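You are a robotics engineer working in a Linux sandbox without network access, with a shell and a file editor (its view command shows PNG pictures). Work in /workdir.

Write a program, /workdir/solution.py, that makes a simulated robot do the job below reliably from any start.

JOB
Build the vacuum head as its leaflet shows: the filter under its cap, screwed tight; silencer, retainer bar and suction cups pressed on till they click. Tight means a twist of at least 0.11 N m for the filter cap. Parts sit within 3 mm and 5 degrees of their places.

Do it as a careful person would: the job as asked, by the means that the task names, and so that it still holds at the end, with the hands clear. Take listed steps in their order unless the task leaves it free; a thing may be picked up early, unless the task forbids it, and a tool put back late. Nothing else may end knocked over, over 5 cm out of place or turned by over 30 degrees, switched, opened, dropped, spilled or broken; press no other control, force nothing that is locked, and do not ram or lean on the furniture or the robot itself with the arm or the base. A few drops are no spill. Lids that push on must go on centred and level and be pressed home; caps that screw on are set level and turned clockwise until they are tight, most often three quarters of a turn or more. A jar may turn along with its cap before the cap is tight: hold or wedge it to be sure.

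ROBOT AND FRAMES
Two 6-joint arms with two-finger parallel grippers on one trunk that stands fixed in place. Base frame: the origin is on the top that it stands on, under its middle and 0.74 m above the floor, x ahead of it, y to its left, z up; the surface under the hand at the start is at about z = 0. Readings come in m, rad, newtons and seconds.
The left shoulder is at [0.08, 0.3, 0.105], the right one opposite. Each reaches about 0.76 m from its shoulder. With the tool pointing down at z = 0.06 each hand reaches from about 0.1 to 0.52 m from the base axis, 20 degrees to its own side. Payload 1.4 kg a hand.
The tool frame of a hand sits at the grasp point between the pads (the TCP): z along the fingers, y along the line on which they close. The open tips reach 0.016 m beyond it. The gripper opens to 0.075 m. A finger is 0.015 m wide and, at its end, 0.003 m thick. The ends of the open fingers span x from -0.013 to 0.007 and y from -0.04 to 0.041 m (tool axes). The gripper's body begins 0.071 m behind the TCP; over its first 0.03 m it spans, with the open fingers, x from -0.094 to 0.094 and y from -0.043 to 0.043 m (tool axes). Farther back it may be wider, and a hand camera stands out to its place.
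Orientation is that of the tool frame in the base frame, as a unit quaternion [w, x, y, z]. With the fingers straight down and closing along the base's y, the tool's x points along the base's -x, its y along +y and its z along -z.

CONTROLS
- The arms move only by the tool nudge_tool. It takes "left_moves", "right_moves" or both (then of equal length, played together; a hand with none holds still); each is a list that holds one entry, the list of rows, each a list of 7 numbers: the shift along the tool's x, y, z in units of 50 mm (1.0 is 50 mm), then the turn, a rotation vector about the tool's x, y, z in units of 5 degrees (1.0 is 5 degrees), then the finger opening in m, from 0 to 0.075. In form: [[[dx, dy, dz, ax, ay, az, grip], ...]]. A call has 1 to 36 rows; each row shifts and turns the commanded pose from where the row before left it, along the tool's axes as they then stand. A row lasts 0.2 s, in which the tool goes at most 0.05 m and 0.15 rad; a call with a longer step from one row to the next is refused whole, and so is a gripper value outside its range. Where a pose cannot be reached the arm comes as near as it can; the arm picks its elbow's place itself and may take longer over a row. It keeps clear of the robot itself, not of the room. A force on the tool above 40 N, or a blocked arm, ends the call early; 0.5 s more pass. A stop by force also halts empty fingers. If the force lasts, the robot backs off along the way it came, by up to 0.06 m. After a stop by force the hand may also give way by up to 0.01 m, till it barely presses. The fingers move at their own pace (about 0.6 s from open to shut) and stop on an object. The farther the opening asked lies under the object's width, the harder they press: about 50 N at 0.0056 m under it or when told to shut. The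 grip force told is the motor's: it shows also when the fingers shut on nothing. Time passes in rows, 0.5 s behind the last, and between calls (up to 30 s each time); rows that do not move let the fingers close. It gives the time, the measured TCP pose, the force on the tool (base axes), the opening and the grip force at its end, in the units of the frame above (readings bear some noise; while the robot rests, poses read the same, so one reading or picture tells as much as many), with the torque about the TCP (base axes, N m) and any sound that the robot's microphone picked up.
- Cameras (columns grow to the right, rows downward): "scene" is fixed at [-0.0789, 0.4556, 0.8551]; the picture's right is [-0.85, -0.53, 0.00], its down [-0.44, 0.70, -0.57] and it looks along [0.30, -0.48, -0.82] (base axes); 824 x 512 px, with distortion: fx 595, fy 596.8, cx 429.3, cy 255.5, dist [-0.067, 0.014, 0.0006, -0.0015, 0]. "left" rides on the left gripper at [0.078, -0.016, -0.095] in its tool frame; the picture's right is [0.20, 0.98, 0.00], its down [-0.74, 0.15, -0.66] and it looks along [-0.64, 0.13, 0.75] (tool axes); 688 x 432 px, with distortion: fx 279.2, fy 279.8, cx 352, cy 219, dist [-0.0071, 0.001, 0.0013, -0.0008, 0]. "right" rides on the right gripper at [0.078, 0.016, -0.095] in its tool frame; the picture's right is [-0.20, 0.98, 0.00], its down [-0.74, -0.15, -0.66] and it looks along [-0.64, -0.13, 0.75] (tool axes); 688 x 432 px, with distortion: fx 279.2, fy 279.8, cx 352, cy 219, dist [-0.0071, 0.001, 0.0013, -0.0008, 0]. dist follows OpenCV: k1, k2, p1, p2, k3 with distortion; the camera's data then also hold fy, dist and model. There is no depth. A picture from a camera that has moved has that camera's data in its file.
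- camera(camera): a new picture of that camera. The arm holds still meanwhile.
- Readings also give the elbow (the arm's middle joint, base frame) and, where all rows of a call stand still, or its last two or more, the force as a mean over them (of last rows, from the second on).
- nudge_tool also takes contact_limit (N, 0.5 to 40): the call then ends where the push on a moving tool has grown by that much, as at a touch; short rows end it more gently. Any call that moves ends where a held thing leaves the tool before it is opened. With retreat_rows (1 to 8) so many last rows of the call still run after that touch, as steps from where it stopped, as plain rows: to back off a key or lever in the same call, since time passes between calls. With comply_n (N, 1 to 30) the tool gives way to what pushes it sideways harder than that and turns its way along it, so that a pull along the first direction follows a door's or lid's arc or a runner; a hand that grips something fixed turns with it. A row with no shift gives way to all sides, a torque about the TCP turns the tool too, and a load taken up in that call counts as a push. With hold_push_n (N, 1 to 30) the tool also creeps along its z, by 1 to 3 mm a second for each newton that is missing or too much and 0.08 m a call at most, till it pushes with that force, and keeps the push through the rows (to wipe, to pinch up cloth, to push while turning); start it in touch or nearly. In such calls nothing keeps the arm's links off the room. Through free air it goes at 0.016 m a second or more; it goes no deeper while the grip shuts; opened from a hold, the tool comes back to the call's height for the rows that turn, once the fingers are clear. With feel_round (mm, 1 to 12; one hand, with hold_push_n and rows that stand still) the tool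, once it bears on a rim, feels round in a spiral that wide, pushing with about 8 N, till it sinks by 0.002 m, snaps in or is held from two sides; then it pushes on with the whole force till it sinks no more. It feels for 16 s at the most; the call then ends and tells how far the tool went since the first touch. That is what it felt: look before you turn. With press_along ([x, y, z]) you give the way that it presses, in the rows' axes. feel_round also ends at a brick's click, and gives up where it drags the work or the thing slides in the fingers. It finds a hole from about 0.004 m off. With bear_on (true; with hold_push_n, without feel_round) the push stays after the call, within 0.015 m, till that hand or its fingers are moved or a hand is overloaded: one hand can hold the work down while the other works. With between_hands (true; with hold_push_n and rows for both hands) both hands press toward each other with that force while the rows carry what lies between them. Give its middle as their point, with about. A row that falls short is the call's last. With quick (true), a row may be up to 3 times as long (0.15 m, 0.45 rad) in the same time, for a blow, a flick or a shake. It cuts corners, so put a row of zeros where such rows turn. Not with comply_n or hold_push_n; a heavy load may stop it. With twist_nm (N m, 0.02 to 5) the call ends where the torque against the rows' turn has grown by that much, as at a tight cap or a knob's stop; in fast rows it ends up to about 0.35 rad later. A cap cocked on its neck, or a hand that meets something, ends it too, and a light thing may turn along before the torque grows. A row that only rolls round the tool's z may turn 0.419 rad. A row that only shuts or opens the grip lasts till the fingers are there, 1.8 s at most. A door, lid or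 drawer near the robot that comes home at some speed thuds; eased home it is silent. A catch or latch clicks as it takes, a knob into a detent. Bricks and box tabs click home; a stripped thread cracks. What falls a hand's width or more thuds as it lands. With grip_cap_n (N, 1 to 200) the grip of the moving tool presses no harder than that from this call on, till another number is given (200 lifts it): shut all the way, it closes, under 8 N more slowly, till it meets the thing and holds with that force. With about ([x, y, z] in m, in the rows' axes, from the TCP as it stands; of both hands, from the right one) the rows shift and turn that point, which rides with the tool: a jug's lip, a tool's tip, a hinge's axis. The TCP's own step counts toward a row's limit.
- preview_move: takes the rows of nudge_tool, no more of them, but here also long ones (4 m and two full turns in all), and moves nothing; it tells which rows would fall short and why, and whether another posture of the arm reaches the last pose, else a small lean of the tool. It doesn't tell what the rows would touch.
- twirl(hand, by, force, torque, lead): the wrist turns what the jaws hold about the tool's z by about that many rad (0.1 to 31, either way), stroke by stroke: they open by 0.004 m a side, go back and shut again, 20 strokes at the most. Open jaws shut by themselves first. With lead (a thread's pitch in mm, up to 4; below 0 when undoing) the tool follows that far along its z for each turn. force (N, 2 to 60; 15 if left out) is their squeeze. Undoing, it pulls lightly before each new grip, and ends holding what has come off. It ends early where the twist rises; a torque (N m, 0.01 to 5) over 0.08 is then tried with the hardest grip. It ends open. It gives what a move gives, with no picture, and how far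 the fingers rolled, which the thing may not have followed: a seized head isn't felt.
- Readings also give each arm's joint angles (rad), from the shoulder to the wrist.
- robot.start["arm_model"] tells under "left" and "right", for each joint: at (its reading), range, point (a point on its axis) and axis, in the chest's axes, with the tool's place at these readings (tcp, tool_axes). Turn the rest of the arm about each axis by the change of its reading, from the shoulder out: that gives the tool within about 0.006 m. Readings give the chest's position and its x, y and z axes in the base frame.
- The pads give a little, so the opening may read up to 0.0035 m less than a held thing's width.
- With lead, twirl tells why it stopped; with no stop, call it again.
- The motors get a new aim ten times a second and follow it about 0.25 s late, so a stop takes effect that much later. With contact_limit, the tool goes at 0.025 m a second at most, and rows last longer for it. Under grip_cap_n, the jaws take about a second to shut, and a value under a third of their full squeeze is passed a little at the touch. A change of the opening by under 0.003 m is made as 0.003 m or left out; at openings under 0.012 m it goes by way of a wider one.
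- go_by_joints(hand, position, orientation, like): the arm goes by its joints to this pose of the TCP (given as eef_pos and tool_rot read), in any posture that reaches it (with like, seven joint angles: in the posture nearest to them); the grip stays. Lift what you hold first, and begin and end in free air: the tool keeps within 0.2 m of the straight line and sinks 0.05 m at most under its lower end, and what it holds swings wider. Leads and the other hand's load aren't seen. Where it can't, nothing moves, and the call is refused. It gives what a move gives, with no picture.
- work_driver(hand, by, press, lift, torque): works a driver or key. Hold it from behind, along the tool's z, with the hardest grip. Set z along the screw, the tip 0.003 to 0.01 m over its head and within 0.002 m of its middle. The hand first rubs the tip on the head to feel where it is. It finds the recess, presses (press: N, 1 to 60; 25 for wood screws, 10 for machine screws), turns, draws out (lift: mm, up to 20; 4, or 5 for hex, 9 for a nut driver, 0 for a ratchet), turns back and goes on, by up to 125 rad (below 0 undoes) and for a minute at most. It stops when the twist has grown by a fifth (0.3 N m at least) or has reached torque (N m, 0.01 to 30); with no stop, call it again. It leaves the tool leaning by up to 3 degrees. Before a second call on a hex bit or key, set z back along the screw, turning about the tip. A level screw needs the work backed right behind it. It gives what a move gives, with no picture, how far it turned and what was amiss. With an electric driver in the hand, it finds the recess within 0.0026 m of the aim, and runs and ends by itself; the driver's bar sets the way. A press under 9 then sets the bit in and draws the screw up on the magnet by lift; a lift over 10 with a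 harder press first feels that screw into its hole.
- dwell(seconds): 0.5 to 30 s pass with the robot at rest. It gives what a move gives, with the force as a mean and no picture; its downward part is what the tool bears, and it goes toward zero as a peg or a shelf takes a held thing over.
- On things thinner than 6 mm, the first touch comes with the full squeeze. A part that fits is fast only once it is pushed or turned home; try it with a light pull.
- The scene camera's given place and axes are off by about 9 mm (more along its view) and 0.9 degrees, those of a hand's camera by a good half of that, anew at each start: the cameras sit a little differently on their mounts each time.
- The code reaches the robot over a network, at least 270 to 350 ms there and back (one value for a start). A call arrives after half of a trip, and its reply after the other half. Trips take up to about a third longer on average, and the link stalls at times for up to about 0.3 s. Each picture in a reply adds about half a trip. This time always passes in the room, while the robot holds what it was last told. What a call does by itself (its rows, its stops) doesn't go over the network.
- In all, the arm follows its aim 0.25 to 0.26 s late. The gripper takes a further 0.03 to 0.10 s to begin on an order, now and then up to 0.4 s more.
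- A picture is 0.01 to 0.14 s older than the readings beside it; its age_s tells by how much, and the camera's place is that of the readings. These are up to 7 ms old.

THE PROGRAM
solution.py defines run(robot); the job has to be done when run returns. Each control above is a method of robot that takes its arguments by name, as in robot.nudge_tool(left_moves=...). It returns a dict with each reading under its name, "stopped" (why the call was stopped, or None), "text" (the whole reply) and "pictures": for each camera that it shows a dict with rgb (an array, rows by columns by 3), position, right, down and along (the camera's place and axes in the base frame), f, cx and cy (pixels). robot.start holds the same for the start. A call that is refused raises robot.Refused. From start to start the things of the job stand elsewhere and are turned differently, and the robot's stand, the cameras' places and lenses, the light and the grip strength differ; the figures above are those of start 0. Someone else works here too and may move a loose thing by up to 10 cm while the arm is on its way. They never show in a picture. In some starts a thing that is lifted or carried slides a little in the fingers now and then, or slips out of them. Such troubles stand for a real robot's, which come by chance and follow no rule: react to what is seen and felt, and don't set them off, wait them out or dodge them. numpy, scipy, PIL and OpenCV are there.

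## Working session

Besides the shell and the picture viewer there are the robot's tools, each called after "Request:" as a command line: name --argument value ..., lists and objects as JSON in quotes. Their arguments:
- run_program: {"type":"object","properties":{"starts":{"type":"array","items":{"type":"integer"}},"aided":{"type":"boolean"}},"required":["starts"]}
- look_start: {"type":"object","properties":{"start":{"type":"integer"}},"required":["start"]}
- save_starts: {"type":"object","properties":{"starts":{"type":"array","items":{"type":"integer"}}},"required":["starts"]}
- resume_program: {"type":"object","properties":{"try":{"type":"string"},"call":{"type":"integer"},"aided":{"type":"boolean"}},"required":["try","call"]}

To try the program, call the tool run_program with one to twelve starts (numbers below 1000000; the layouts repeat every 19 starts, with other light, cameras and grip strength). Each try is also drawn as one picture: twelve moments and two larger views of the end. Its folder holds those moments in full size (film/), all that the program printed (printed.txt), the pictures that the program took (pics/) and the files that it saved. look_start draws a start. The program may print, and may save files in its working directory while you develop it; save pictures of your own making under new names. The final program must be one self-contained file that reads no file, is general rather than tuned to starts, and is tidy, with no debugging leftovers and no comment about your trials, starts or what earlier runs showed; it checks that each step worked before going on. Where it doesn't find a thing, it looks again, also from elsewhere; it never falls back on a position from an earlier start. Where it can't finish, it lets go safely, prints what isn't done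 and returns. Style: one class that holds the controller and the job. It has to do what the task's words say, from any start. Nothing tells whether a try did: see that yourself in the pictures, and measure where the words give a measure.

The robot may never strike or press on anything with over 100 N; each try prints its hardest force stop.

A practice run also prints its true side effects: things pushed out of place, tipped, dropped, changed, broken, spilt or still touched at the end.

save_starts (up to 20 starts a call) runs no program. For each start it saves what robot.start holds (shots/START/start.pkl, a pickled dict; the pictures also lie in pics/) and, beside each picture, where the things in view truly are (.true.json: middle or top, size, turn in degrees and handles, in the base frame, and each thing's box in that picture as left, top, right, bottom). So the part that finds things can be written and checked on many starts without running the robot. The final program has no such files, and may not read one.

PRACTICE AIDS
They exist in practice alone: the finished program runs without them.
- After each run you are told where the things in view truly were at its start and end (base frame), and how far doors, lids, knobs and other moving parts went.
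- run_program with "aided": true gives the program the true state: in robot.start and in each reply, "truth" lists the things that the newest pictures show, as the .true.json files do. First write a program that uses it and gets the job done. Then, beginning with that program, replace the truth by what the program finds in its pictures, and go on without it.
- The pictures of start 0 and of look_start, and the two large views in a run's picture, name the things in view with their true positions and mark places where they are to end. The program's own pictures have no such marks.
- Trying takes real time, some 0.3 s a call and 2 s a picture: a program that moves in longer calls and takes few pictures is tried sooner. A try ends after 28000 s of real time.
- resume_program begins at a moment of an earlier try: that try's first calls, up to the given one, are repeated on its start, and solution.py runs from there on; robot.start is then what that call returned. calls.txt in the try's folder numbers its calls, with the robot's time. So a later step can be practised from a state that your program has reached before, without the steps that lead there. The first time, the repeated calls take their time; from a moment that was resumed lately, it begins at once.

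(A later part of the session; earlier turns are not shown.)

```bash
cd /workdir; cat src/m_ctrl.py src/n_survey.py src/o_map.py
```

```text
# ---------------------------------------------------------------- the controller and the job

SURVEY = [(0.33, 0.27, 0.15, 0, 3), (0.29, 0.40, 0.17, 50, 10), (0.26, 0.20, 0.17, 90, -10), (0.32, 0.0, 0.17, 70, -10),
          (0.26, 0.04, 0.17, 70, -10), (0.26, 0.08, 0.17, -90, 10), (0.32, 0.16, 0.17, -130, -10),
          (0.29, 0.28, 0.17, -130, -10), (0.29, 0.36, 0.14, -50, -10), (0.35, 0.44, 0.17, -90, -10),
          (0.23, 0.44, 0.17, -90, -10)]  # x, y, z, heading, pitch
CIRCLING = [(15, 0, -90, 0.08), (35, 25, -45, 0.09), (55, 0, 0, 0.1), (35, -25, 45, 0.09), (15, 0, 90, 0.08),
            (20, 0, 0, 0.07), (45, 30, 0, 0.1), (45, -30, 0, 0.1)]  # pitch, swing, roll, distance

STAND_OFF = 0.04
PICK_ROOM, RELEASE_ROOM = 0.012, 0.007
HOVER = 0.004
NEAREST_LEAFLETS = np.array([[-0.85, 0.0, 0.53, 0.357]])  # the hands stay short of this till they have seen them
ATTEMPTS = 10


class VacuumHeadBuilder:
    """Drives both arms, keeps a model of the bench up to date and builds the vacuum head."""

    def __init__(self, robot):
        self.robot = robot
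        self.reading = robot.start
        self.random = np.random.default_rng(0)
        self.command = {hand: self.read_pose(hand) for hand in SIDE}
        self.grip = dict.fromkeys(SIDE, FULL_OPENING)
        self.squeeze = dict.fromkeys(SIDE)
        self.held = dict.fromkeys(SIDE)
        self.mount = dict(MOUNT)
        self.errors = {hand: np.zeros(len(ARM_ERROR_SPREAD)) for hand in SIDE}
        self.snaps = self.setbacks = 0
        self.outdated = False
        self.views, self.sightings, self.body_places = [], [], []
        self.leaflets = NEAREST_LEAFLETS
        self.boards, self.cloth, self.parts = [], [], []

    # ------------------------------------------------------------ state of the arms

    def read_pose(self, hand):
        pose = shift(*self.reading[hand + "_eef_pos"])
        pose[:3, :3] = Rotation.from_quat(np.roll(self.reading[hand + "_tool_rot"], -1)).as_matrix()
        return pose

    def opening(self, hand):
        return self.reading[hand + "_gripper_width"]

    def force(self, hand):
        return np.array(self.reading.get(hand + "_mean force", self.reading[hand + "_ft_force"]), float)

    def corrected(self, hand, pose):
        """The true pose of the tool for a pose as the arm reads it."""
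        return true_tool(hand, arm_joints(hand, pose)[0], self.errors[hand])

    def as_read(self, hand, pose):
        """The pose that the arm reads when the tool truly has this one."""
        read = pose
        for _ in range(4):
            read = read @ inverse(self.corrected(hand, read)) @ pose
        return read

    def tool(self, hand):
        """Where the tool was last sent."""
        return self.corrected(hand, self.command[hand])

    def felt_tool(self, hand):
        """Where the tool has got to by the readings."""
        return self.corrected(hand, self.read_pose(hand))

    def slack(self, hand, poses):
        """How far the joints stay inside their ranges at true poses."""
        near = poses @ inverse(self.corrected(hand, poses)) @ poses
        return np.minimum(arm_joints(hand, near)[1], arm_joints(hand, poses)[1] + 0.15)

    @property
    def body(self):
        return self.body_places[-1]

    @property
    def in_hand(self):
        return self.held["left"] or self.held["right"]

    # ------------------------------------------------------------ keeping clear

    def part_pose(self, part):
        if part.hand:
            return self.tool(part.hand) @ part.pose
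        return self.body @ part.pose if part.mounted else part.pose

    def arm_balls(self, hand):
        tool, shape = self.tool(hand), hand_shape(hand, round(self.opening(hand) / MM))
        return np.vstack([move_balls(tool, shape.edges), move_balls(tool, shape.camera),
                          link_balls(hand, arm_joints(hand, tool)[0])])

    def obstacles(self, without=(), give=0.0):
        """The things on the bench, as solids and balls; cloth may be pushed aside by give."""
        solids = [np.array([[0.0, 0.0, 1.0, 0.0]]), self.leaflets, *[solid + [0, 0, 0, give] for solid in self.cloth]]
        balls = [FIXTURES]
        if self.body_places:
            solids += [placed(self.body, solid) for solid in BODY_SOLIDS]
        for board in self.boards:
            solids += [placed(board.pose, solid) for solid in board.kind.solids]
            balls.append(move_balls(board.pose, board.kind.balls))
        balls += [move_balls(self.part_pose(part), part.kind.balls) for part in self.parts
                  if not part.hand and not any(part is other for other in without)]
        return Record(solids=solids, balls=np.vstack(balls))

    def clearance(self, hand, poses, opening, bench, load=None, other=None):
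        """For a stack of tool poses, the least gap from the hand and its load to the bench and the other arm."""
        shape = hand_shape(hand, round(opening / MM))
        rounded = shape.camera if load is None else np.vstack([shape.camera, load])
        gaps = []
        for chunk in np.array_split(poses, len(poses) // 100 + 1):
            edges, balls = move_balls(chunk, shape.edges), move_balls(chunk, rounded)
            links = link_balls(hand, arm_joints(hand, chunk)[0])
            found = [solid_gap(np.concatenate([edges, balls, links], 1), bench.solids), ball_gap(balls, bench.balls),
                     solid_gap(move_balls(inverse(chunk), bench.balls), shape.solids)]
            if other is not None:
                found += [ball_gap(np.concatenate([balls, links], 1), other) - 0.012,
                          solid_gap(move_balls(inverse(chunk), other), shape.solids) - 0.012]
            gaps.append(np.min(found, 0))
        return np.concatenate(gaps)

    def load_balls(self, hand):
        part = self.held[hand]
        return None if part is None else move_balls(part.pose, part.kind.balls)

    def other_balls(self, hand):
        other = OTHER[hand]
        load = self.load_balls(other)
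        return np.vstack([self.arm_balls(other)] + ([] if load is None else [move_balls(self.tool(other), load)]))

    def route(self, hand, goal):
        """A free way to the goal, as a stack of tool poses, or None."""
        bench, load, other = self.obstacles(), self.load_balls(hand), self.other_balls(hand)
        ends = np.array([self.tool(hand), goal])
        start, end = arm_joints(hand, ends)[0]
        end_gaps = self.clearance(hand, ends, self.opening(hand), bench, load, other)

        def leg(first, second):
            count = int(np.abs((second - first) * [2.5, 2.5, 2.5, 1.5, 1.2, 1]).max() / 0.06) + 2
            return np.linspace(first, second, count)[1:]

        def free(joints):
            poses = arm_frames(hand, joints)[-1]
            away = np.abs(joints[:, None] - [start, end]).max(2)
            needed = np.minimum((end_gaps - 0.002 + 0.06 * away).min(1), 0.018)
            gaps = self.clearance(hand, poses, self.opening(hand), bench, load, other)
            return (gaps >= needed).all() and (self.slack(hand, poses) > -0.03).all()

        def raised(joints, amount):
            lifted = joints - amount * np.array([0, 0.25, 0.1, 0, 0, 0]) + self.random.normal(0, 0.12 * amount, 6)
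            return np.clip(lifted, JOINT_LOW + 0.1, JOINT_HIGH - 0.1)

        for attempt in range(120):
            amount = 0.3 + attempt / 40
            stops = [[], [raised((start + end) / 2, amount)], [raised(start, amount), raised(end, amount)]][
                attempt and 1 + attempt % 2]
            stops = [start, *stops, end]
            joints = np.vstack([leg(a, b) for a, b in zip(stops, stops[1:])])
            if free(joints[1::4] if len(joints) > 8 else joints) and free(joints):
                return arm_frames(hand, joints)[-1]
        return None

    # ------------------------------------------------------------ moving

    def take_reply(self, reply):
        self.reading = reply
        self.snaps += any(line.startswith("heard") and ("snap" in line or "click" in line)
                          for line in reply["text"].splitlines())
        return reply

    def send(self, hand, targets, grips=None, **options):
        """Moves through poses as the arm reads them, one row each; tells why it was stopped, if it was."""
        grips = np.broadcast_to(self.grip[hand] if grips is None else grips, len(targets))
        for first in range(0, len(targets), 36):
            chunk = np.concatenate([[self.command[hand]], targets[first:first + 36]])
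            rows = np.c_[to_step(inverse(chunk[:-1]) @ chunk[1:]) / np.repeat([0.05, 5 * DEG], 3),
                         grips[first:first + 36]]
            reply = self.take_reply(self.robot.nudge_tool(**{hand + "_moves": [rows.tolist()]}, **options))
            self.grip[hand] = float(rows[-1, 6])
            self.command[hand] = self.read_pose(hand) if reply["stopped"] else chunk[-1]
            if reply["stopped"]:
                return reply["stopped"]
        return None

    def follow(self, hand, poses, stride=0.04, rest=1, ending=(), **options):
        """Moves along true poses in rows of at most stride metres, then rests for some rows."""
        targets, last = [], self.command[hand]
        fine = []
        for target in self.as_read(hand, np.asarray(poses)):
            fine += list(between(fine[-1] if fine else last, target, 1 + int(4 * row_size(
                fine[-1] if fine else last, target, stride))))
        for here, following in zip(fine, fine[1:]):
            if row_size(last, following, stride) > 1:
                targets.append(here)
                last = here
        targets += [fine[-1], *ending]
        return self.send(hand, np.array(targets + targets[-1:] * rest), **options)

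    def slide(self, hand, goal, stride=0.012, **options):
        """Moves straight to a true pose."""
        return self.follow(hand, between(self.tool(hand), goal, 4), stride, **options)

    def travel(self, hand, goal):
        """Moves to a true pose round whatever is in the way; tells whether it got there."""
        way = self.route(hand, goal)
        if way is None or self.follow(hand, way, ending=self.swing_in(hand, goal)):
            return False
        self.command[hand] = between(self.command[hand], self.read_pose(hand), 2)[0]  # keeps step with the robot's aim
        return True

    def swing_in(self, hand, goal):
        """The rows that end a move with the first joint turning one way, which takes up its play."""
        pivot = shift(SHOULDER[0], SHOULDER[1] * SIDE[hand])
        return list(pivot @ turn("z", np.array([-0.012, -0.012, -0.006, 0])) @ inverse(pivot) @ self.as_read(hand, goal))

    def set_grip(self, hand, opening, squeeze=None):
        options = {} if squeeze in (None, self.squeeze[hand]) else {"grip_cap_n": squeeze}
        self.squeeze[hand] = squeeze or self.squeeze[hand]
        self.send(hand, np.array([self.command[hand]] * 2), min(opening, FULL_OPENING), **options)

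    # ------------------------------------------------------------ looking and calibrating

    def photograph(self, hand):
        view = make_view(self.robot.camera(camera=hand)["pictures"][hand])
        view.hand, view.opening = hand, self.opening(hand)
        view.joints = arm_joints(hand, view.pose @ inverse(MOUNT[hand]))[0]
        view.other = self.command[OTHER[hand]], self.opening(OTHER[hand])
        view.fix = np.eye(4)
        self.locate(view)
        return view

    def locate(self, view):
        """Brings a view's camera pose and the hands that block it in line with the calibration."""
        view.tool = true_tool(view.hand, view.joints, self.errors[view.hand]) @ view.fix
        view.pose = view.tool @ self.mount[view.hand]
        other = OTHER[view.hand]
        other_tool = self.corrected(other, view.other[0])
        view.hands = [placed(view.tool, solid) - [0, 0, 0, 0.001]
                      for solid in hand_shape(view.hand, round(view.opening / MM)).solids[:5]]
        view.hands += [placed(other_tool, solid) - [0, 0, 0, 0.002]
                       for solid in hand_shape(other, round(view.other[1] / MM)).solids]
        view.blockers = view.hands

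    def shaded(self, view, target):
        """The view with everything that may hide the target, a part or None for the body, among its blockers."""
        solids = [placed(self.part_pose(part), solid) for part in self.parts if part is not target
                  for solid in part.kind.solids]
        solids += [placed(board.pose, solid) + [0, 0, 0, 0.002] for board in self.boards for solid in board.kind.solids]
        solids += [solid + [0, 0, 0, 0.002] for solid in self.cloth]
        if target is not None:
            solids += [placed(self.body, solid) + [0, 0, 0, 0.0005] for solid in BODY_SOLIDS[1:]]
        return changed(view, blockers=view.hands + solids)

    def fit_mount(self, hand, views):
        """Finds how the camera sits on the hand from the outline of the fingers."""
        fixed = [changed(view, pose=MOUNT[hand], blockers=[]) for view in views]
        outline, guess = finger_outline(views[0].opening), np.eye(4)
        starts = [guess] + [slide_onto_edges(view, outline, guess, 30) for view in fixed[:3]]
        fits = [fit_outline(fixed, outline, guess, [0.006] * 3 + [0.005] * 3, (16, 10, 6, 4, 3, 2, 2), start)
                for start in starts]
        self.mount[hand] = inverse(max(fits, key=lambda fit: fit.quality).pose) @ MOUNT[hand]

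    def track_body(self, view):
        """Fits the body in a view, starting from where it is thought to be."""
        view = self.shaded(view, None)
        settled = sum(sighting.hand == view.hand for sighting in self.sightings) >= 4
        if settled:
            fit = fit_outline([view], BODY_OUTLINE, self.body, [0.004] * 3 + [0.015] * 3, (4, 3, 2, 2))
            if fit.quality > 0.65:
                return fit
        start = slide_onto_edges(view, BODY_OUTLINE, self.body, 12 if settled else 36)
        return fit_outline([view], BODY_OUTLINE, self.body, [0.012] * 3 + [0.05] * 3, (9, 6, 4, 3, 2, 2), start)

    def search_body(self, view):
        """Seeks the body anywhere in a view."""
        fits = [fit_outline([view], BODY_OUTLINE, shift(z=z) @ guess, [0.012] * 3 + [0.06] * 3, (12, 9, 6, 4, 3, 2))
                for guess in body_guesses(view) for z in (0, -0.012, 0.012)]
        return max(fits, key=lambda fit: fit.quality * (fit.count > 150))

    def note_sighting(self, view, fit):
        """Keeps a good fit of the body as a measurement for the calibration."""
        if fit.quality < 0.65 or fit.count < 90:
            return False
        relative = inverse(view.pose) @ fit.pose
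        lever = inverse(fit.pose) @ view.tool[:, 3]
        carry = np.eye(6)
        carry[:3, 3:] = -np.cross(lever[:3], np.eye(3))
        covariance = (np.linalg.inv(fit.information + np.eye(6))
                      + carry @ np.diag(np.repeat([0.0004, 0.002], 3) ** 2) @ carry.T)
        self.sightings.append(Record(hand=view.hand, joints=view.joints, relative=relative,
                                     place=len(self.body_places) - 1,
                                     whiten=np.linalg.cholesky(np.linalg.inv(covariance)).T))
        return True

    def calibrate(self):
        """Solves for the errors of both arms and the place of the body from all sightings."""
        size = len(ARM_ERROR_SPREAD)
        groups = [(k, hand, [s for s in self.sightings if s.hand == hand]) for k, hand in enumerate(SIDE)]
        groups = [(k, hand, np.array([s.joints for s in seen]), inverse(np.array([s.relative for s in seen])),
                   np.array([s.whiten for s in seen]), [s.place for s in seen]) for k, hand, seen in groups if seen]

        def bodies(x):
            east, north, yaw = x[2 * size:].reshape(-1, 3).T * 0.01
            return np.array(self.body_places) @ shift(east, north) @ turn("z", yaw)

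        def misfits(x):
            found = []
            for k, hand, joints, measured, whiten, places in groups:
                cameras = true_tool(hand, joints, x[k * size:(k + 1) * size] * ARM_ERROR_SPREAD) @ self.mount[hand]
                found.append(np.einsum("nij,nj->ni", whiten, to_step(measured @ inverse(cameras) @ bodies(x)[places])))
            return np.vstack(found)

        x = np.r_[np.concatenate([self.errors[hand] / ARM_ERROR_SPREAD for hand in SIDE]),
                  np.zeros(3 * len(self.body_places))]
        prior = np.r_[np.ones(2 * size), np.full(3 * len(self.body_places), 1e-4)]
        for _ in range(2):
            misfit = misfits(x)
            slopes = np.stack([(misfits(x + 1e-4 * step) - misfit) / 1e-4 for step in np.eye(len(x))], -1)
            weights = np.ones(len(misfit))
            for _ in range(4):
                weighted = slopes * weights[:, None, None]
                step = -np.linalg.solve(np.einsum("nij,nik->jk", weighted, slopes) + np.diag(prior),
                                        np.einsum("nij,ni->j", weighted, misfit) + prior * x)
                weights = 1 / (1 + ((misfit + slopes @ step) ** 2).sum(1) / 25)
            x = x + step
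        self.body_places = list(bodies(x))
        for k, hand in enumerate(SIDE):
            self.errors[hand] = x[k * size:(k + 1) * size] * ARM_ERROR_SPREAD
        for view in self.views:
            self.locate(view)

    def look_from(self, hand, pose):
        """Takes a picture from a pose and keeps it; None if there is no way there."""
        if not self.travel(hand, pose):
            return None
        self.views.append(self.photograph(hand))
        return self.views[-1]

    def park(self, hand):
        pose = hand_pose((0.22, 0.42 * SIDE[hand], 0.17), 0.4 * SIDE[hand], 10 * DEG)
        return row_size(self.tool(hand), pose, 0.02) < 1 or self.travel(hand, pose)

    def sight_body(self, view):
        """Uses a view for the calibration if the body shows well in it."""
        return self.note_sighting(view, self.track_body(view))

    def find_body(self, views):
        """Finds the body in the views, near its last place or else anywhere, and calibrates with them."""
        for find in (self.track_body, self.search_body)[not self.body_places:]:
            fit = max(map(find, views), key=lambda fit: fit.quality * min(fit.count, 300))
            if fit.quality > 0.65 and fit.count > 150:
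                break
        else:
            require(False, "the body is nowhere to be seen")
        self.body_places.append(level(fit.pose, 0.0))
        for _ in range(3):
            views = [view for view in views if not self.sight_body(view)]
            if self.sightings:
                self.calibrate()

    def circle_body(self, hand):
        """Looks at the body with many postures of the arm, which shows the errors of its joints."""
        centre = self.body[:3, 3] + TOP * UP
        bearing = np.arctan2(centre[1] - SHOULDER[1] * SIDE[hand], centre[0] - SHOULDER[0])
        for pitch, swing, roll, distance in CIRCLING:
            aim = hand_pose(centre, bearing + swing * DEG, pitch * DEG) @ turn("z", roll * DEG)
            poses = np.array([aim @ shift(x, y, -distance - back) for back in (0, 0.02, -0.02)
                              for x, y in ((0.03, 0), (0.06, 0), (0.03, 0.04), (0.03, -0.04), (0.0, 0))])
            gaps = self.clearance(hand, poses, FULL_OPENING, self.obstacles(), other=self.other_balls(hand))
            poses = poses[(self.slack(hand, poses) > 0.03) & (gaps > 0.025) & (poses[:, 2, 3] > 0.11)]
            view = self.look_from(hand, poses[0]) if len(poses) else None
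            if view is not None and self.sight_body(view):
                self.calibrate()

    def survey(self):
        """Looks over the whole bench with both hands, calibrates them and finds what is on it."""
        first = not self.body_places
        stray = [0.015, 0.015, 0.005, 12, 4] * self.random.uniform(-1, 1, (len(SURVEY), 5)) * bool(self.views)
        self.views = []
        for hand, side in SIDE.items():
            if self.views or not first:
                self.park(OTHER[hand])
            if not self.held[hand]:
                self.set_grip(hand, FULL_OPENING)
            views = [self.look_from(hand, hand_pose((x, y * side, z), heading * side * DEG, pitch * DEG))
                     for x, y, z, heading, pitch in SURVEY + stray]
            require(any(views), "the way is blocked")
            if first:
                self.fit_mount(hand, [view for view in views if view])
        for view in self.views:
            self.locate(view)
        self.find_body(self.views)
        for hand in ("right", "left")[:2 * first]:
            self.park(OTHER[hand])
            self.circle_body(hand)
        self.map_bench(self.views)
        self.outdated = False

    def map_bench(self, views):
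        """Finds the leaflets, the shirts, the boards and all loose parts in the views."""
        self.parts = [part for part in self.parts if part.hand or part.mounted]
        self.boards, self.cloth = [], []
        views = [shades for hand in SIDE
                 for shades in with_shades([self.shaded(view, self) for view in views if view.hand == hand])]
        votes = vote(views)
        self.leaflets = find_leaflets(votes)
        self.cloth = find_cloth(votes, self.leaflets)
        solids = [self.leaflets, *self.cloth, *[placed(self.body, solid) for solid in BODY_SOLIDS]]
        self.boards = find_boards(votes, views, solids)
        solids += [placed(board.pose, solid) for board in self.boards for solid in (*board.kind.solids, LABEL)]
        masks = [self.leaflets] + [solid - [0, 0, 0, 0.003] for solid in self.cloth]
        votes = vote([changed(view, blockers=view.blockers + masks) for view in views])
        for kind in (BAR, CAP, CUP, STEM, SILENCER, FILTER):
            missing = sum(step.kind is kind for step in STEPS) - sum(part.kind is kind for part in self.parts)
            fits = find_parts(kind, carved(votes[kind.name], solids, 0.001),
                              [self.shaded(view, self) for view in views], missing)
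            self.parts += [Record(kind=kind, pose=fit.pose, hand=None, mounted=False, step=None, fit=fit) for fit in fits]

    def loose_parts(self, kind):
        """The parts of a kind that lie about; looks over the bench anew if things have changed or none is known."""
        def known():
            return [part for part in self.parts if part.kind is kind and not part.mounted and not part.hand]

        if self.outdated or not known():
            self.survey()
        require(known(), "it is nowhere to be seen")
        return known()

    def forget(self, part):
        self.parts = [other for other in self.parts if other is not part]
        self.outdated = True
```

```bash
cd /workdir; cat src/p_plan.py src/q_align.py src/r_carry.py
```

```text
    # ------------------------------------------------------------ choosing grasps

    def grasp_scores(self, hand, part, pose, rise, room, grasps=None, give=0.0):
        """Rates the tool at each (turn, grasp) of a part with this pose, which is also raised by rise.

        Gives the tool poses and their scores, which are minus infinity where the hand does not reach or
        does not fit with its fingers open by room.
        """
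        grasps = grasps or part.kind.grasps
        tools = pose @ part.kind.turns[:, None] @ grasps.poses
        stations = np.array([tools, tools @ shift(z=-STAND_OFF), shift(z=rise) @ tools])
        slack, gaps = np.full(tools.shape[:2], -1.0), np.full(tools.shape[:2], -1.0)
        likely = (np.abs(tools[..., 2, 1]) < 0.2) & (tools[..., 2, 2] < -0.2)
        likely[likely] = arm_joints(hand, stations[:, likely])[1].min(0) > -0.12
        if likely.any():
            slack[likely] = self.slack(hand, stations[:, likely]).min(0)
        bench = self.obstacles([part], give)
        for width in np.unique(grasps.widths):
            chosen = (slack > 0.015) & (grasps.widths == width)
            for station in stations[:2]:
                if chosen.any():
                    found = self.clearance(hand, station[chosen], width + room, bench)
                    gaps[chosen] = np.where(gaps[chosen] < 0, found, np.minimum(gaps[chosen], found))
                    chosen &= gaps > 0.001
        scores = (np.minimum(gaps, 0.006) / 0.004 + np.minimum(slack, 0.15) / 0.15 + grasps.overlaps / 0.01
                  + 1.5 * -tools[..., 2, 2] - 3 * np.abs(tools[..., 2, 1]))
        return tools, np.where(gaps > 0.001, scores, -np.inf)

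    def seating_scores(self, hand, part, step, grasps=None):
        return self.grasp_scores(hand, part, self.body @ step.seat, step.entry + 3 * HOVER, RELEASE_ROOM, grasps)

    def present_grasp(self, part):
        return Record(poses=inverse(part.pose)[None], overlaps=np.zeros(1),
                      widths=np.array([max(self.opening(part.hand), part.width)]))

    def pairings(self, kind, giver, grasps, giving, taking):
        """Tries random pairs of grasps for a handover, given the scores of the giver's and the taker's grasps.

        Gives the indices of the giver's and the taker's grasp, the taker's pose on the part and the pair's score.
        """
        if not (np.isfinite(giving).any() and np.isfinite(taking).any()):
            return np.zeros(0, int), np.zeros(0, int), np.zeros((0, 4, 4)), np.zeros(0)
        first, second = (self.random.choice(np.flatnonzero(np.isfinite(scores)), 4000) for scores in (giving, taking))
        poses = kind.turns[self.random.integers(len(kind.turns), size=4000)] @ kind.grasps.poses[second]
        relative = inverse(grasps.poses)[first] @ poses
        widths = np.rint(np.c_[grasps.widths[first], kind.grasps.widths[second] + PICK_ROOM] / MM).astype(int)
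        scores = np.full(len(poses), -np.inf)
        for pair in np.unique(widths, axis=0):
            chosen = np.flatnonzero((widths == pair).all(1) & (relative[:, 2, 2] < 0.4))
            shapes = hand_shape(giver, pair[0]), hand_shape(OTHER[giver], pair[1])
            for chunk in np.array_split(chosen, len(chosen) // 200 + 1):
                fingers, bodies = hand_gaps(*shapes, relative[chunk])
                scores[chunk] = np.where((fingers > 0.003) & (bodies > 0.015), taking[second[chunk]]
                                         + np.minimum(fingers, 0.008) / 0.004 + np.minimum(bodies, 0.04) / 0.04, -np.inf)
        order = np.argsort(-scores)[:np.isfinite(scores).sum()]
        return first[order], second[order], poses[order], scores[order]

    def grasp_worths(self, part, step, favoured=None):
        """Yields, for no, one and two handovers, how well each grasp of each hand leads to the seat.

        The search for handovers dwells on the grasps whose favoured scores are finite.
        """
        grasps = part.kind.grasps
        worth = {hand: self.seating_scores(hand, part, step)[1].max(0) for hand in SIDE}
        yield worth
        for _ in range(2):
            passed = {hand: worth[hand].copy() for hand in SIDE}
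            for hand in SIDE:
                for giving in (grasps.widths, favoured[hand] if favoured else grasps.widths):
                    first, _, _, scores = self.pairings(part.kind, hand, grasps, giving, worth[OTHER[hand]])
                    np.maximum.at(passed[hand], first, scores - 5)
            worth = passed
            yield worth

    def choose_pick(self, parts, step=None):
        """The best (part, hand, tool pose on the part, width) to begin the step with, or just to lift; or None."""
        for room, give in ((PICK_ROOM, 0.0), (PICK_ROOM, 0.005), (RELEASE_ROOM, 0.009), (RELEASE_ROOM, 0.02)):
            picks = [(part, hand, self.grasp_scores(hand, part, part.pose, 0.03, room, give=give)[1])
                     for part, hand in product(parts, SIDE)]
            feasible = {hand: np.max([pick[2] for pick in picks if pick[1] == hand], (0, 1)) for hand in SIDE}
            if np.isfinite(list(feasible.values())).any():
                break
        else:
            return None
        for _, _, scores in picks:
            scores += self.setbacks * (self.random.uniform(0, 0.3, scores.shape) + self.random.uniform(0, 0.5))
        for worth in chain(self.grasp_worths(parts[0], step, feasible) if step else [], [dict.fromkeys(SIDE, 0.0)]):
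            part, hand, scores = max(picks, key=lambda pick: (pick[2] + worth[pick[1]]).max())
            if np.isfinite((scores + worth[hand]).max()):
                k, grasp = np.unravel_index((scores + worth[hand]).argmax(), scores.shape)
                grasps = part.kind.grasps
                return part, hand, part.kind.turns[k] @ grasps.poses[grasp], grasps.widths[grasp], room

    def handover_choices(self, part, step):
        """Yields ways to hand a part over: the giver's pose, the taker's pose on the part and the width there."""
        giver, taker, count = part.hand, OTHER[part.hand], 6000
        places = shift(*self.random.uniform([0.18, -0.12, 0.11], [0.36, 0.12, 0.22], (count, 3)).T)
        places[:, :3, :3] = Rotation.random(count, self.random).as_matrix()
        bench = self.obstacles()
        places = places[self.slack(giver, places) > 0.1]
        places = places[self.clearance(giver, places, self.opening(giver), bench, self.load_balls(giver)) > 0.025]
        for worth in self.grasp_worths(part, step):
            _, grasps, poses, _ = self.pairings(part.kind, giver, self.present_grasp(part), np.zeros(1), worth[taker])
            for grasp, pose in zip(grasps[:40], poses):
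                width = part.kind.grasps.widths[grasp]
                tools = np.array([places @ part.pose @ pose @ shift(z=-back) for back in (0, STAND_OFF)])
                slack = self.slack(taker, tools).min(0)
                for k in np.argsort(-np.minimum(slack, 0.3) + places[:, 2, 3])[:4]:
                    links = [link_balls(hand, arm_joints(hand, tool)[0])
                             for hand, tool in ((giver, places[k]), (taker, tools[0, k]))]
                    if (slack[k] > 0.1 and ball_gap(*links) > 0.03
                            and self.clearance(taker, tools[:, k], width + PICK_ROOM, bench).min() > 0.02):
                        yield places[k], pose, width
                        break
    # ------------------------------------------------------------ lining up

    def anchored_view(self, hand):
        """A new picture whose camera pose is taken from the body; notices if the body has been moved."""
        view = self.photograph(hand)
        fit = fit_outline([self.shaded(view, None)], BODY_OUTLINE, self.body, [0.0015] * 3 + [0.005] * 3, (5, 3, 2, 2))
        view.anchored = fit.quality > 0.6 and fit.count > 30
        if view.anchored:
            view.fix = inverse(view.tool) @ self.body @ inverse(fit.pose) @ view.tool
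            self.locate(view)
        elif fit.count > 60:
            fit = self.track_body(view)
            if fit.quality < 0.65:
                fit = self.search_body(self.shaded(view, None))
            require(fit.quality > 0.4, "the body is no longer there")
            if fit.quality > 0.65 and row_size(self.body, level(fit.pose, 0.0), 0.003) > 1:
                self.body_places.append(level(fit.pose, 0.0))
                require(False, "the body has been moved")
        return view

    def watch(self, hand, point, target, across):
        """Takes a hand to where its camera sees the point, as nearly along the direction across as may be."""
        sights = [self.mount[hand][:3, 3] + distance * unit(np.array(way)) for distance in (0.13, 0.17, 0.22, 0.28)
                  for way in ((-0.3, 0.13 * SIDE[hand], 1), (-0.6, 0.13 * SIDE[hand], 1))]
        poses = np.array([hand_pose(point, heading * DEG, pitch * DEG) @ shift(*-sight)
                          for heading, pitch, sight in product(range(0, 360, 15), (-10, 5, 20, 35, 50), sights)])
        poses = poses[self.slack(hand, poses) > 0.04]
        if len(poses):
            poses = poses[self.clearance(hand, poses, self.opening(hand), self.obstacles(),
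                                         other=self.other_balls(hand)) > 0.022]
        other = OTHER[hand]
        hands = [placed(self.tool(other), solid) for solid in hand_shape(other, round(self.opening(other) / MM)).solids]
        solids = self.shaded(Record(hands=hands), target).blockers
        spots = point + corners([-0.005, 0.005], [-0.005, 0.005], [0, 0.006])
        scores = [np.abs(unit(eye - point) @ across) - 5 * np.linalg.norm(eye - point)
                  - 2 * hidden(spots, eye, solids).mean() for eye in (poses @ self.mount[hand])[:, :3, 3]]
        return any(self.travel(hand, poses[k]) for k in np.argsort(scores)[::-1][:4])

    def fit_held(self, part, views, wobble):
        """Finds how a part lies in the fingers; the first view is that of the hand that holds it."""
        tool, shaded = views[0].tool, [self.shaded(view, part) for view in views]
        spread = [0.003, 0.0006, 0.003, 0.01, 0.06, 0.01]
        fit = fit_part(shaded, part.kind, tool @ part.pose, tool, spread, wobble)
        if fit.quality < 0.7:
            slips = [tool @ shift(x, 0, z) @ turn("y", angle * DEG) @ part.pose
                     for x, z, angle in product((-0.005, 0, 0.005), (-0.004, 0, 0.006), (-20, 0, 20))]
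            fits = [fit_part(shaded, part.kind, pose, tool, spread, wobble, (8, 5, 3, 2)) for pose in slips]
            rival = max(fits, key=lambda other: other.quality * other.count)
            if rival.quality * rival.count > 1.15 * fit.quality * fit.count:
                fit = fit_part(shaded, part.kind, rival.pose, tool, spread, wobble)
        if fit.quality > 0.4:
            part.pose = inverse(tool) @ fit.pose
        return fit.quality > 0.4

    def line_up(self, part, goal, view):
        """Brings a held part to a pose over the body, coming from above, till a picture shows it there."""
        hand = part.hand
        for _ in range(4):
            now = view.tool @ part.pose
            wanted = shift(*goal[:3, 3] - now[:3, 3]) @ righted(now, UP)
            if not part.kind.round:
                wanted = min(goal @ part.kind.turns, key=lambda pose: -pose[:3, 0] @ now[:3, 0])
            miss = apply(wanted, part.kind.balls[:, :3]) - apply(now, part.kind.balls[:, :3])
            if np.linalg.norm(miss[:, :2], axis=1).max() < 0.0005 and abs(miss[:, 2].mean()) < 0.003:
                break
            tool = wanted @ inverse(now) @ self.tool(hand)
            self.follow(hand, [shift(z=0.005) @ tool], 0.01, rest=0, ending=self.swing_in(hand, shift(z=0.005) @ tool)
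                        + list(self.as_read(hand, shift(z=np.array([0.0025, 0, 0])) @ tool)))
            view = self.anchored_view(hand)
        return view

    # ------------------------------------------------------------ picking and carrying

    def go(self, hand, goal):
        """Travels to a pose, with the other hand out of the way if need be, and checks the load."""
        other = OTHER[hand]
        arrived = self.travel(hand, goal)
        if not arrived and not self.reading["stopped"] and not self.held[other] and self.park(other):
            arrived = self.travel(hand, goal)
        self.check_hold(hand)
        require(arrived, "the way is blocked")

    def check_hold(self, hand):
        part = self.held[hand]
        if part and self.reading["stopped"]:
            self.set_grip(hand, 0.0)
        if part and self.opening(hand) < 0.004:
            self.held[hand] = None
            self.forget(part)
            require(False, "it slipped out of the fingers")

    def close_on(self, hand, part, grasp, width):
        """Shuts the fingers and takes the part over if they stop on it."""
        self.set_grip(hand, 0.0, part.kind.squeeze)
        if not 0.45 * width < self.opening(hand) < width + 0.006:
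            return False
        part.hand, part.pose, part.width = hand, inverse(grasp), width
        self.held[hand] = part
        return True

    def back_off(self, hand, opening):
        """Opens the fingers and draws them back along their length."""
        self.set_grip(hand, opening)
        self.held[hand] = None
        self.slide(hand, self.tool(hand) @ shift(z=-STAND_OFF), rest=0)

    def pick(self, part, hand, grasp, width, room):
        self.park(OTHER[hand])
        self.set_grip(hand, width + room)
        self.go(hand, part.pose @ grasp @ shift(z=-STAND_OFF))
        fit = fit_part([self.shaded(self.photograph(hand), part)], part.kind, part.pose, np.eye(4),
                       [0.003, 0.003, 0.001, 0.02, 0.02, 0.05], 0.0001)
        if fit.quality < 0.4:
            self.forget(part)
            require(False, "it is no longer there")
        part.pose = fit.pose
        self.slide(hand, part.pose @ grasp @ shift(z=-0.02), 0.02, rest=0)
        blocked = self.slide(hand, part.pose @ grasp, 0.006, contact_limit=8)
        if blocked or not self.close_on(hand, part, grasp, width):
            self.back_off(hand, width + room)
            self.forget(part)
            require(False, "the fingers did not get hold of it")
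        self.slide(hand, shift(z=0.03) @ self.tool(hand), 0.01)
        self.check_hold(hand)

    def hand_over(self, part, step):
        giver, taker = part.hand, OTHER[part.hand]
        self.park(taker)
        for _, (place, grasp, width) in zip(range(4), self.handover_choices(part, step)):
            self.go(giver, place)
            self.set_grip(taker, width + PICK_ROOM)
            if self.travel(taker, self.part_pose(part) @ grasp @ shift(z=-STAND_OFF)):
                break
        else:
            require(False, "there is no way to hand it over")
        views, expected = [self.photograph(giver), self.photograph(taker)], self.part_pose(part)
        self.check_hold(giver)
        require(self.fit_held(part, views, 0.0007), "it does not show in the fingers")
        pose = views[0].tool @ part.pose
        fit = fit_part([self.shaded(views[1], part)], part.kind, pose, pose, [0.0012] * 3 + [0.01] * 3, 0.0001)
        pose = fit.pose if fit.quality > 0.4 else pose
        require(np.linalg.norm((pose @ grasp - expected @ grasp)[:3, 3]) < 0.006, "it has slid in the fingers")
        self.slide(taker, pose @ grasp @ shift(z=-0.02), 0.02, rest=0)
        blocked = self.slide(taker, pose @ grasp, 0.006, contact_limit=6)
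        if blocked or not self.close_on(taker, part, grasp, width):
            self.back_off(taker, width + PICK_ROOM)
            require(False, "the other hand did not get hold of it")
        self.back_off(giver, self.opening(giver) + PICK_ROOM)
        self.check_hold(taker)

    def set_down(self, part):
        """Lowers a held part onto a free spot of the table, in as steady an attitude as it can, and lets go."""
        hand, bench, count = part.hand, self.obstacles(), 3000
        spots = np.c_[self.random.uniform([0.14, -0.42], [0.4, 0.42], (count, 2)), np.full(count, 0.004)]
        points = np.c_[spots, np.zeros(count)][:, None]
        room = np.minimum(solid_gap(points, bench.solids[1:]), ball_gap(points, bench.balls)) - part.kind.radius
        tools = (shift(*spots.T) @ turn("z", self.random.uniform(-np.pi, np.pi, count))
                 @ turn("y", np.pi + self.random.uniform(-0.5, 0.5, count)))
        load = move_balls(tools, self.load_balls(hand))
        lowest = np.minimum((load[..., 2] - load[..., 3]).min(1), tools[:, 2, 3] - FINGERTIP - 0.003)
        tools = shift(z=-lowest) @ tools
        upright = np.abs((tools @ part.pose)[:, 2, 2])
        scores = np.minimum(room, 0.05) / 0.03 - np.minimum(np.arccos(upright), np.arcsin(upright) + 0.1)
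        scores[self.slack(hand, np.array([tools, shift(z=0.05) @ tools])).min(0) < 0.03] = -np.inf
        for k in np.argsort(-scores)[:40]:
            if (np.isfinite(scores[k]) and self.clearance(hand, tools[[k]], part.width + PICK_ROOM, bench)[0] > 0.002
                    and self.travel(hand, shift(z=0.05) @ tools[k])):
                self.slide(hand, tools[k], 0.006, contact_limit=4)
                self.back_off(hand, self.opening(hand) + PICK_ROOM)
                self.forget(part)
                return
        self.check_hold(hand)

    def make_room(self, part):
        """Takes a loose neighbour that is in the way of a part to a free spot."""
        neighbours = [other for other in self.parts if other is not part and not other.mounted
                      and np.linalg.norm(other.pose[:3, 3] - part.pose[:3, 3]) < 0.12]
        for other in sorted(neighbours, key=lambda other: np.linalg.norm(other.pose[:3, 3] - part.pose[:3, 3])):
            choice = self.choose_pick([other])
            if choice:
                self.pick(*choice)
                return self.set_down(other)
        self.outdated = True
        require(False, "no hand can get at it")

    def fetch(self, step):
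        """Gets a part for the step into a hand that can seat it; gives the part and the tool's pose at the seat."""
        for _ in range(6):
            part = self.in_hand
            if part and part.kind is step.kind:
                tools, scores = self.seating_scores(part.hand, part, step, self.present_grasp(part))
                if np.isfinite(scores.max()):
                    return part, tools[scores.argmax(), 0]
                self.hand_over(part, step)
            elif part:
                self.set_down(part)
            else:
                parts = self.loose_parts(step.kind)
                choice = self.choose_pick(parts, step)
                self.pick(*choice) if choice else self.make_room(parts[0])
        require(False, "no hand can bring it to its place")
```

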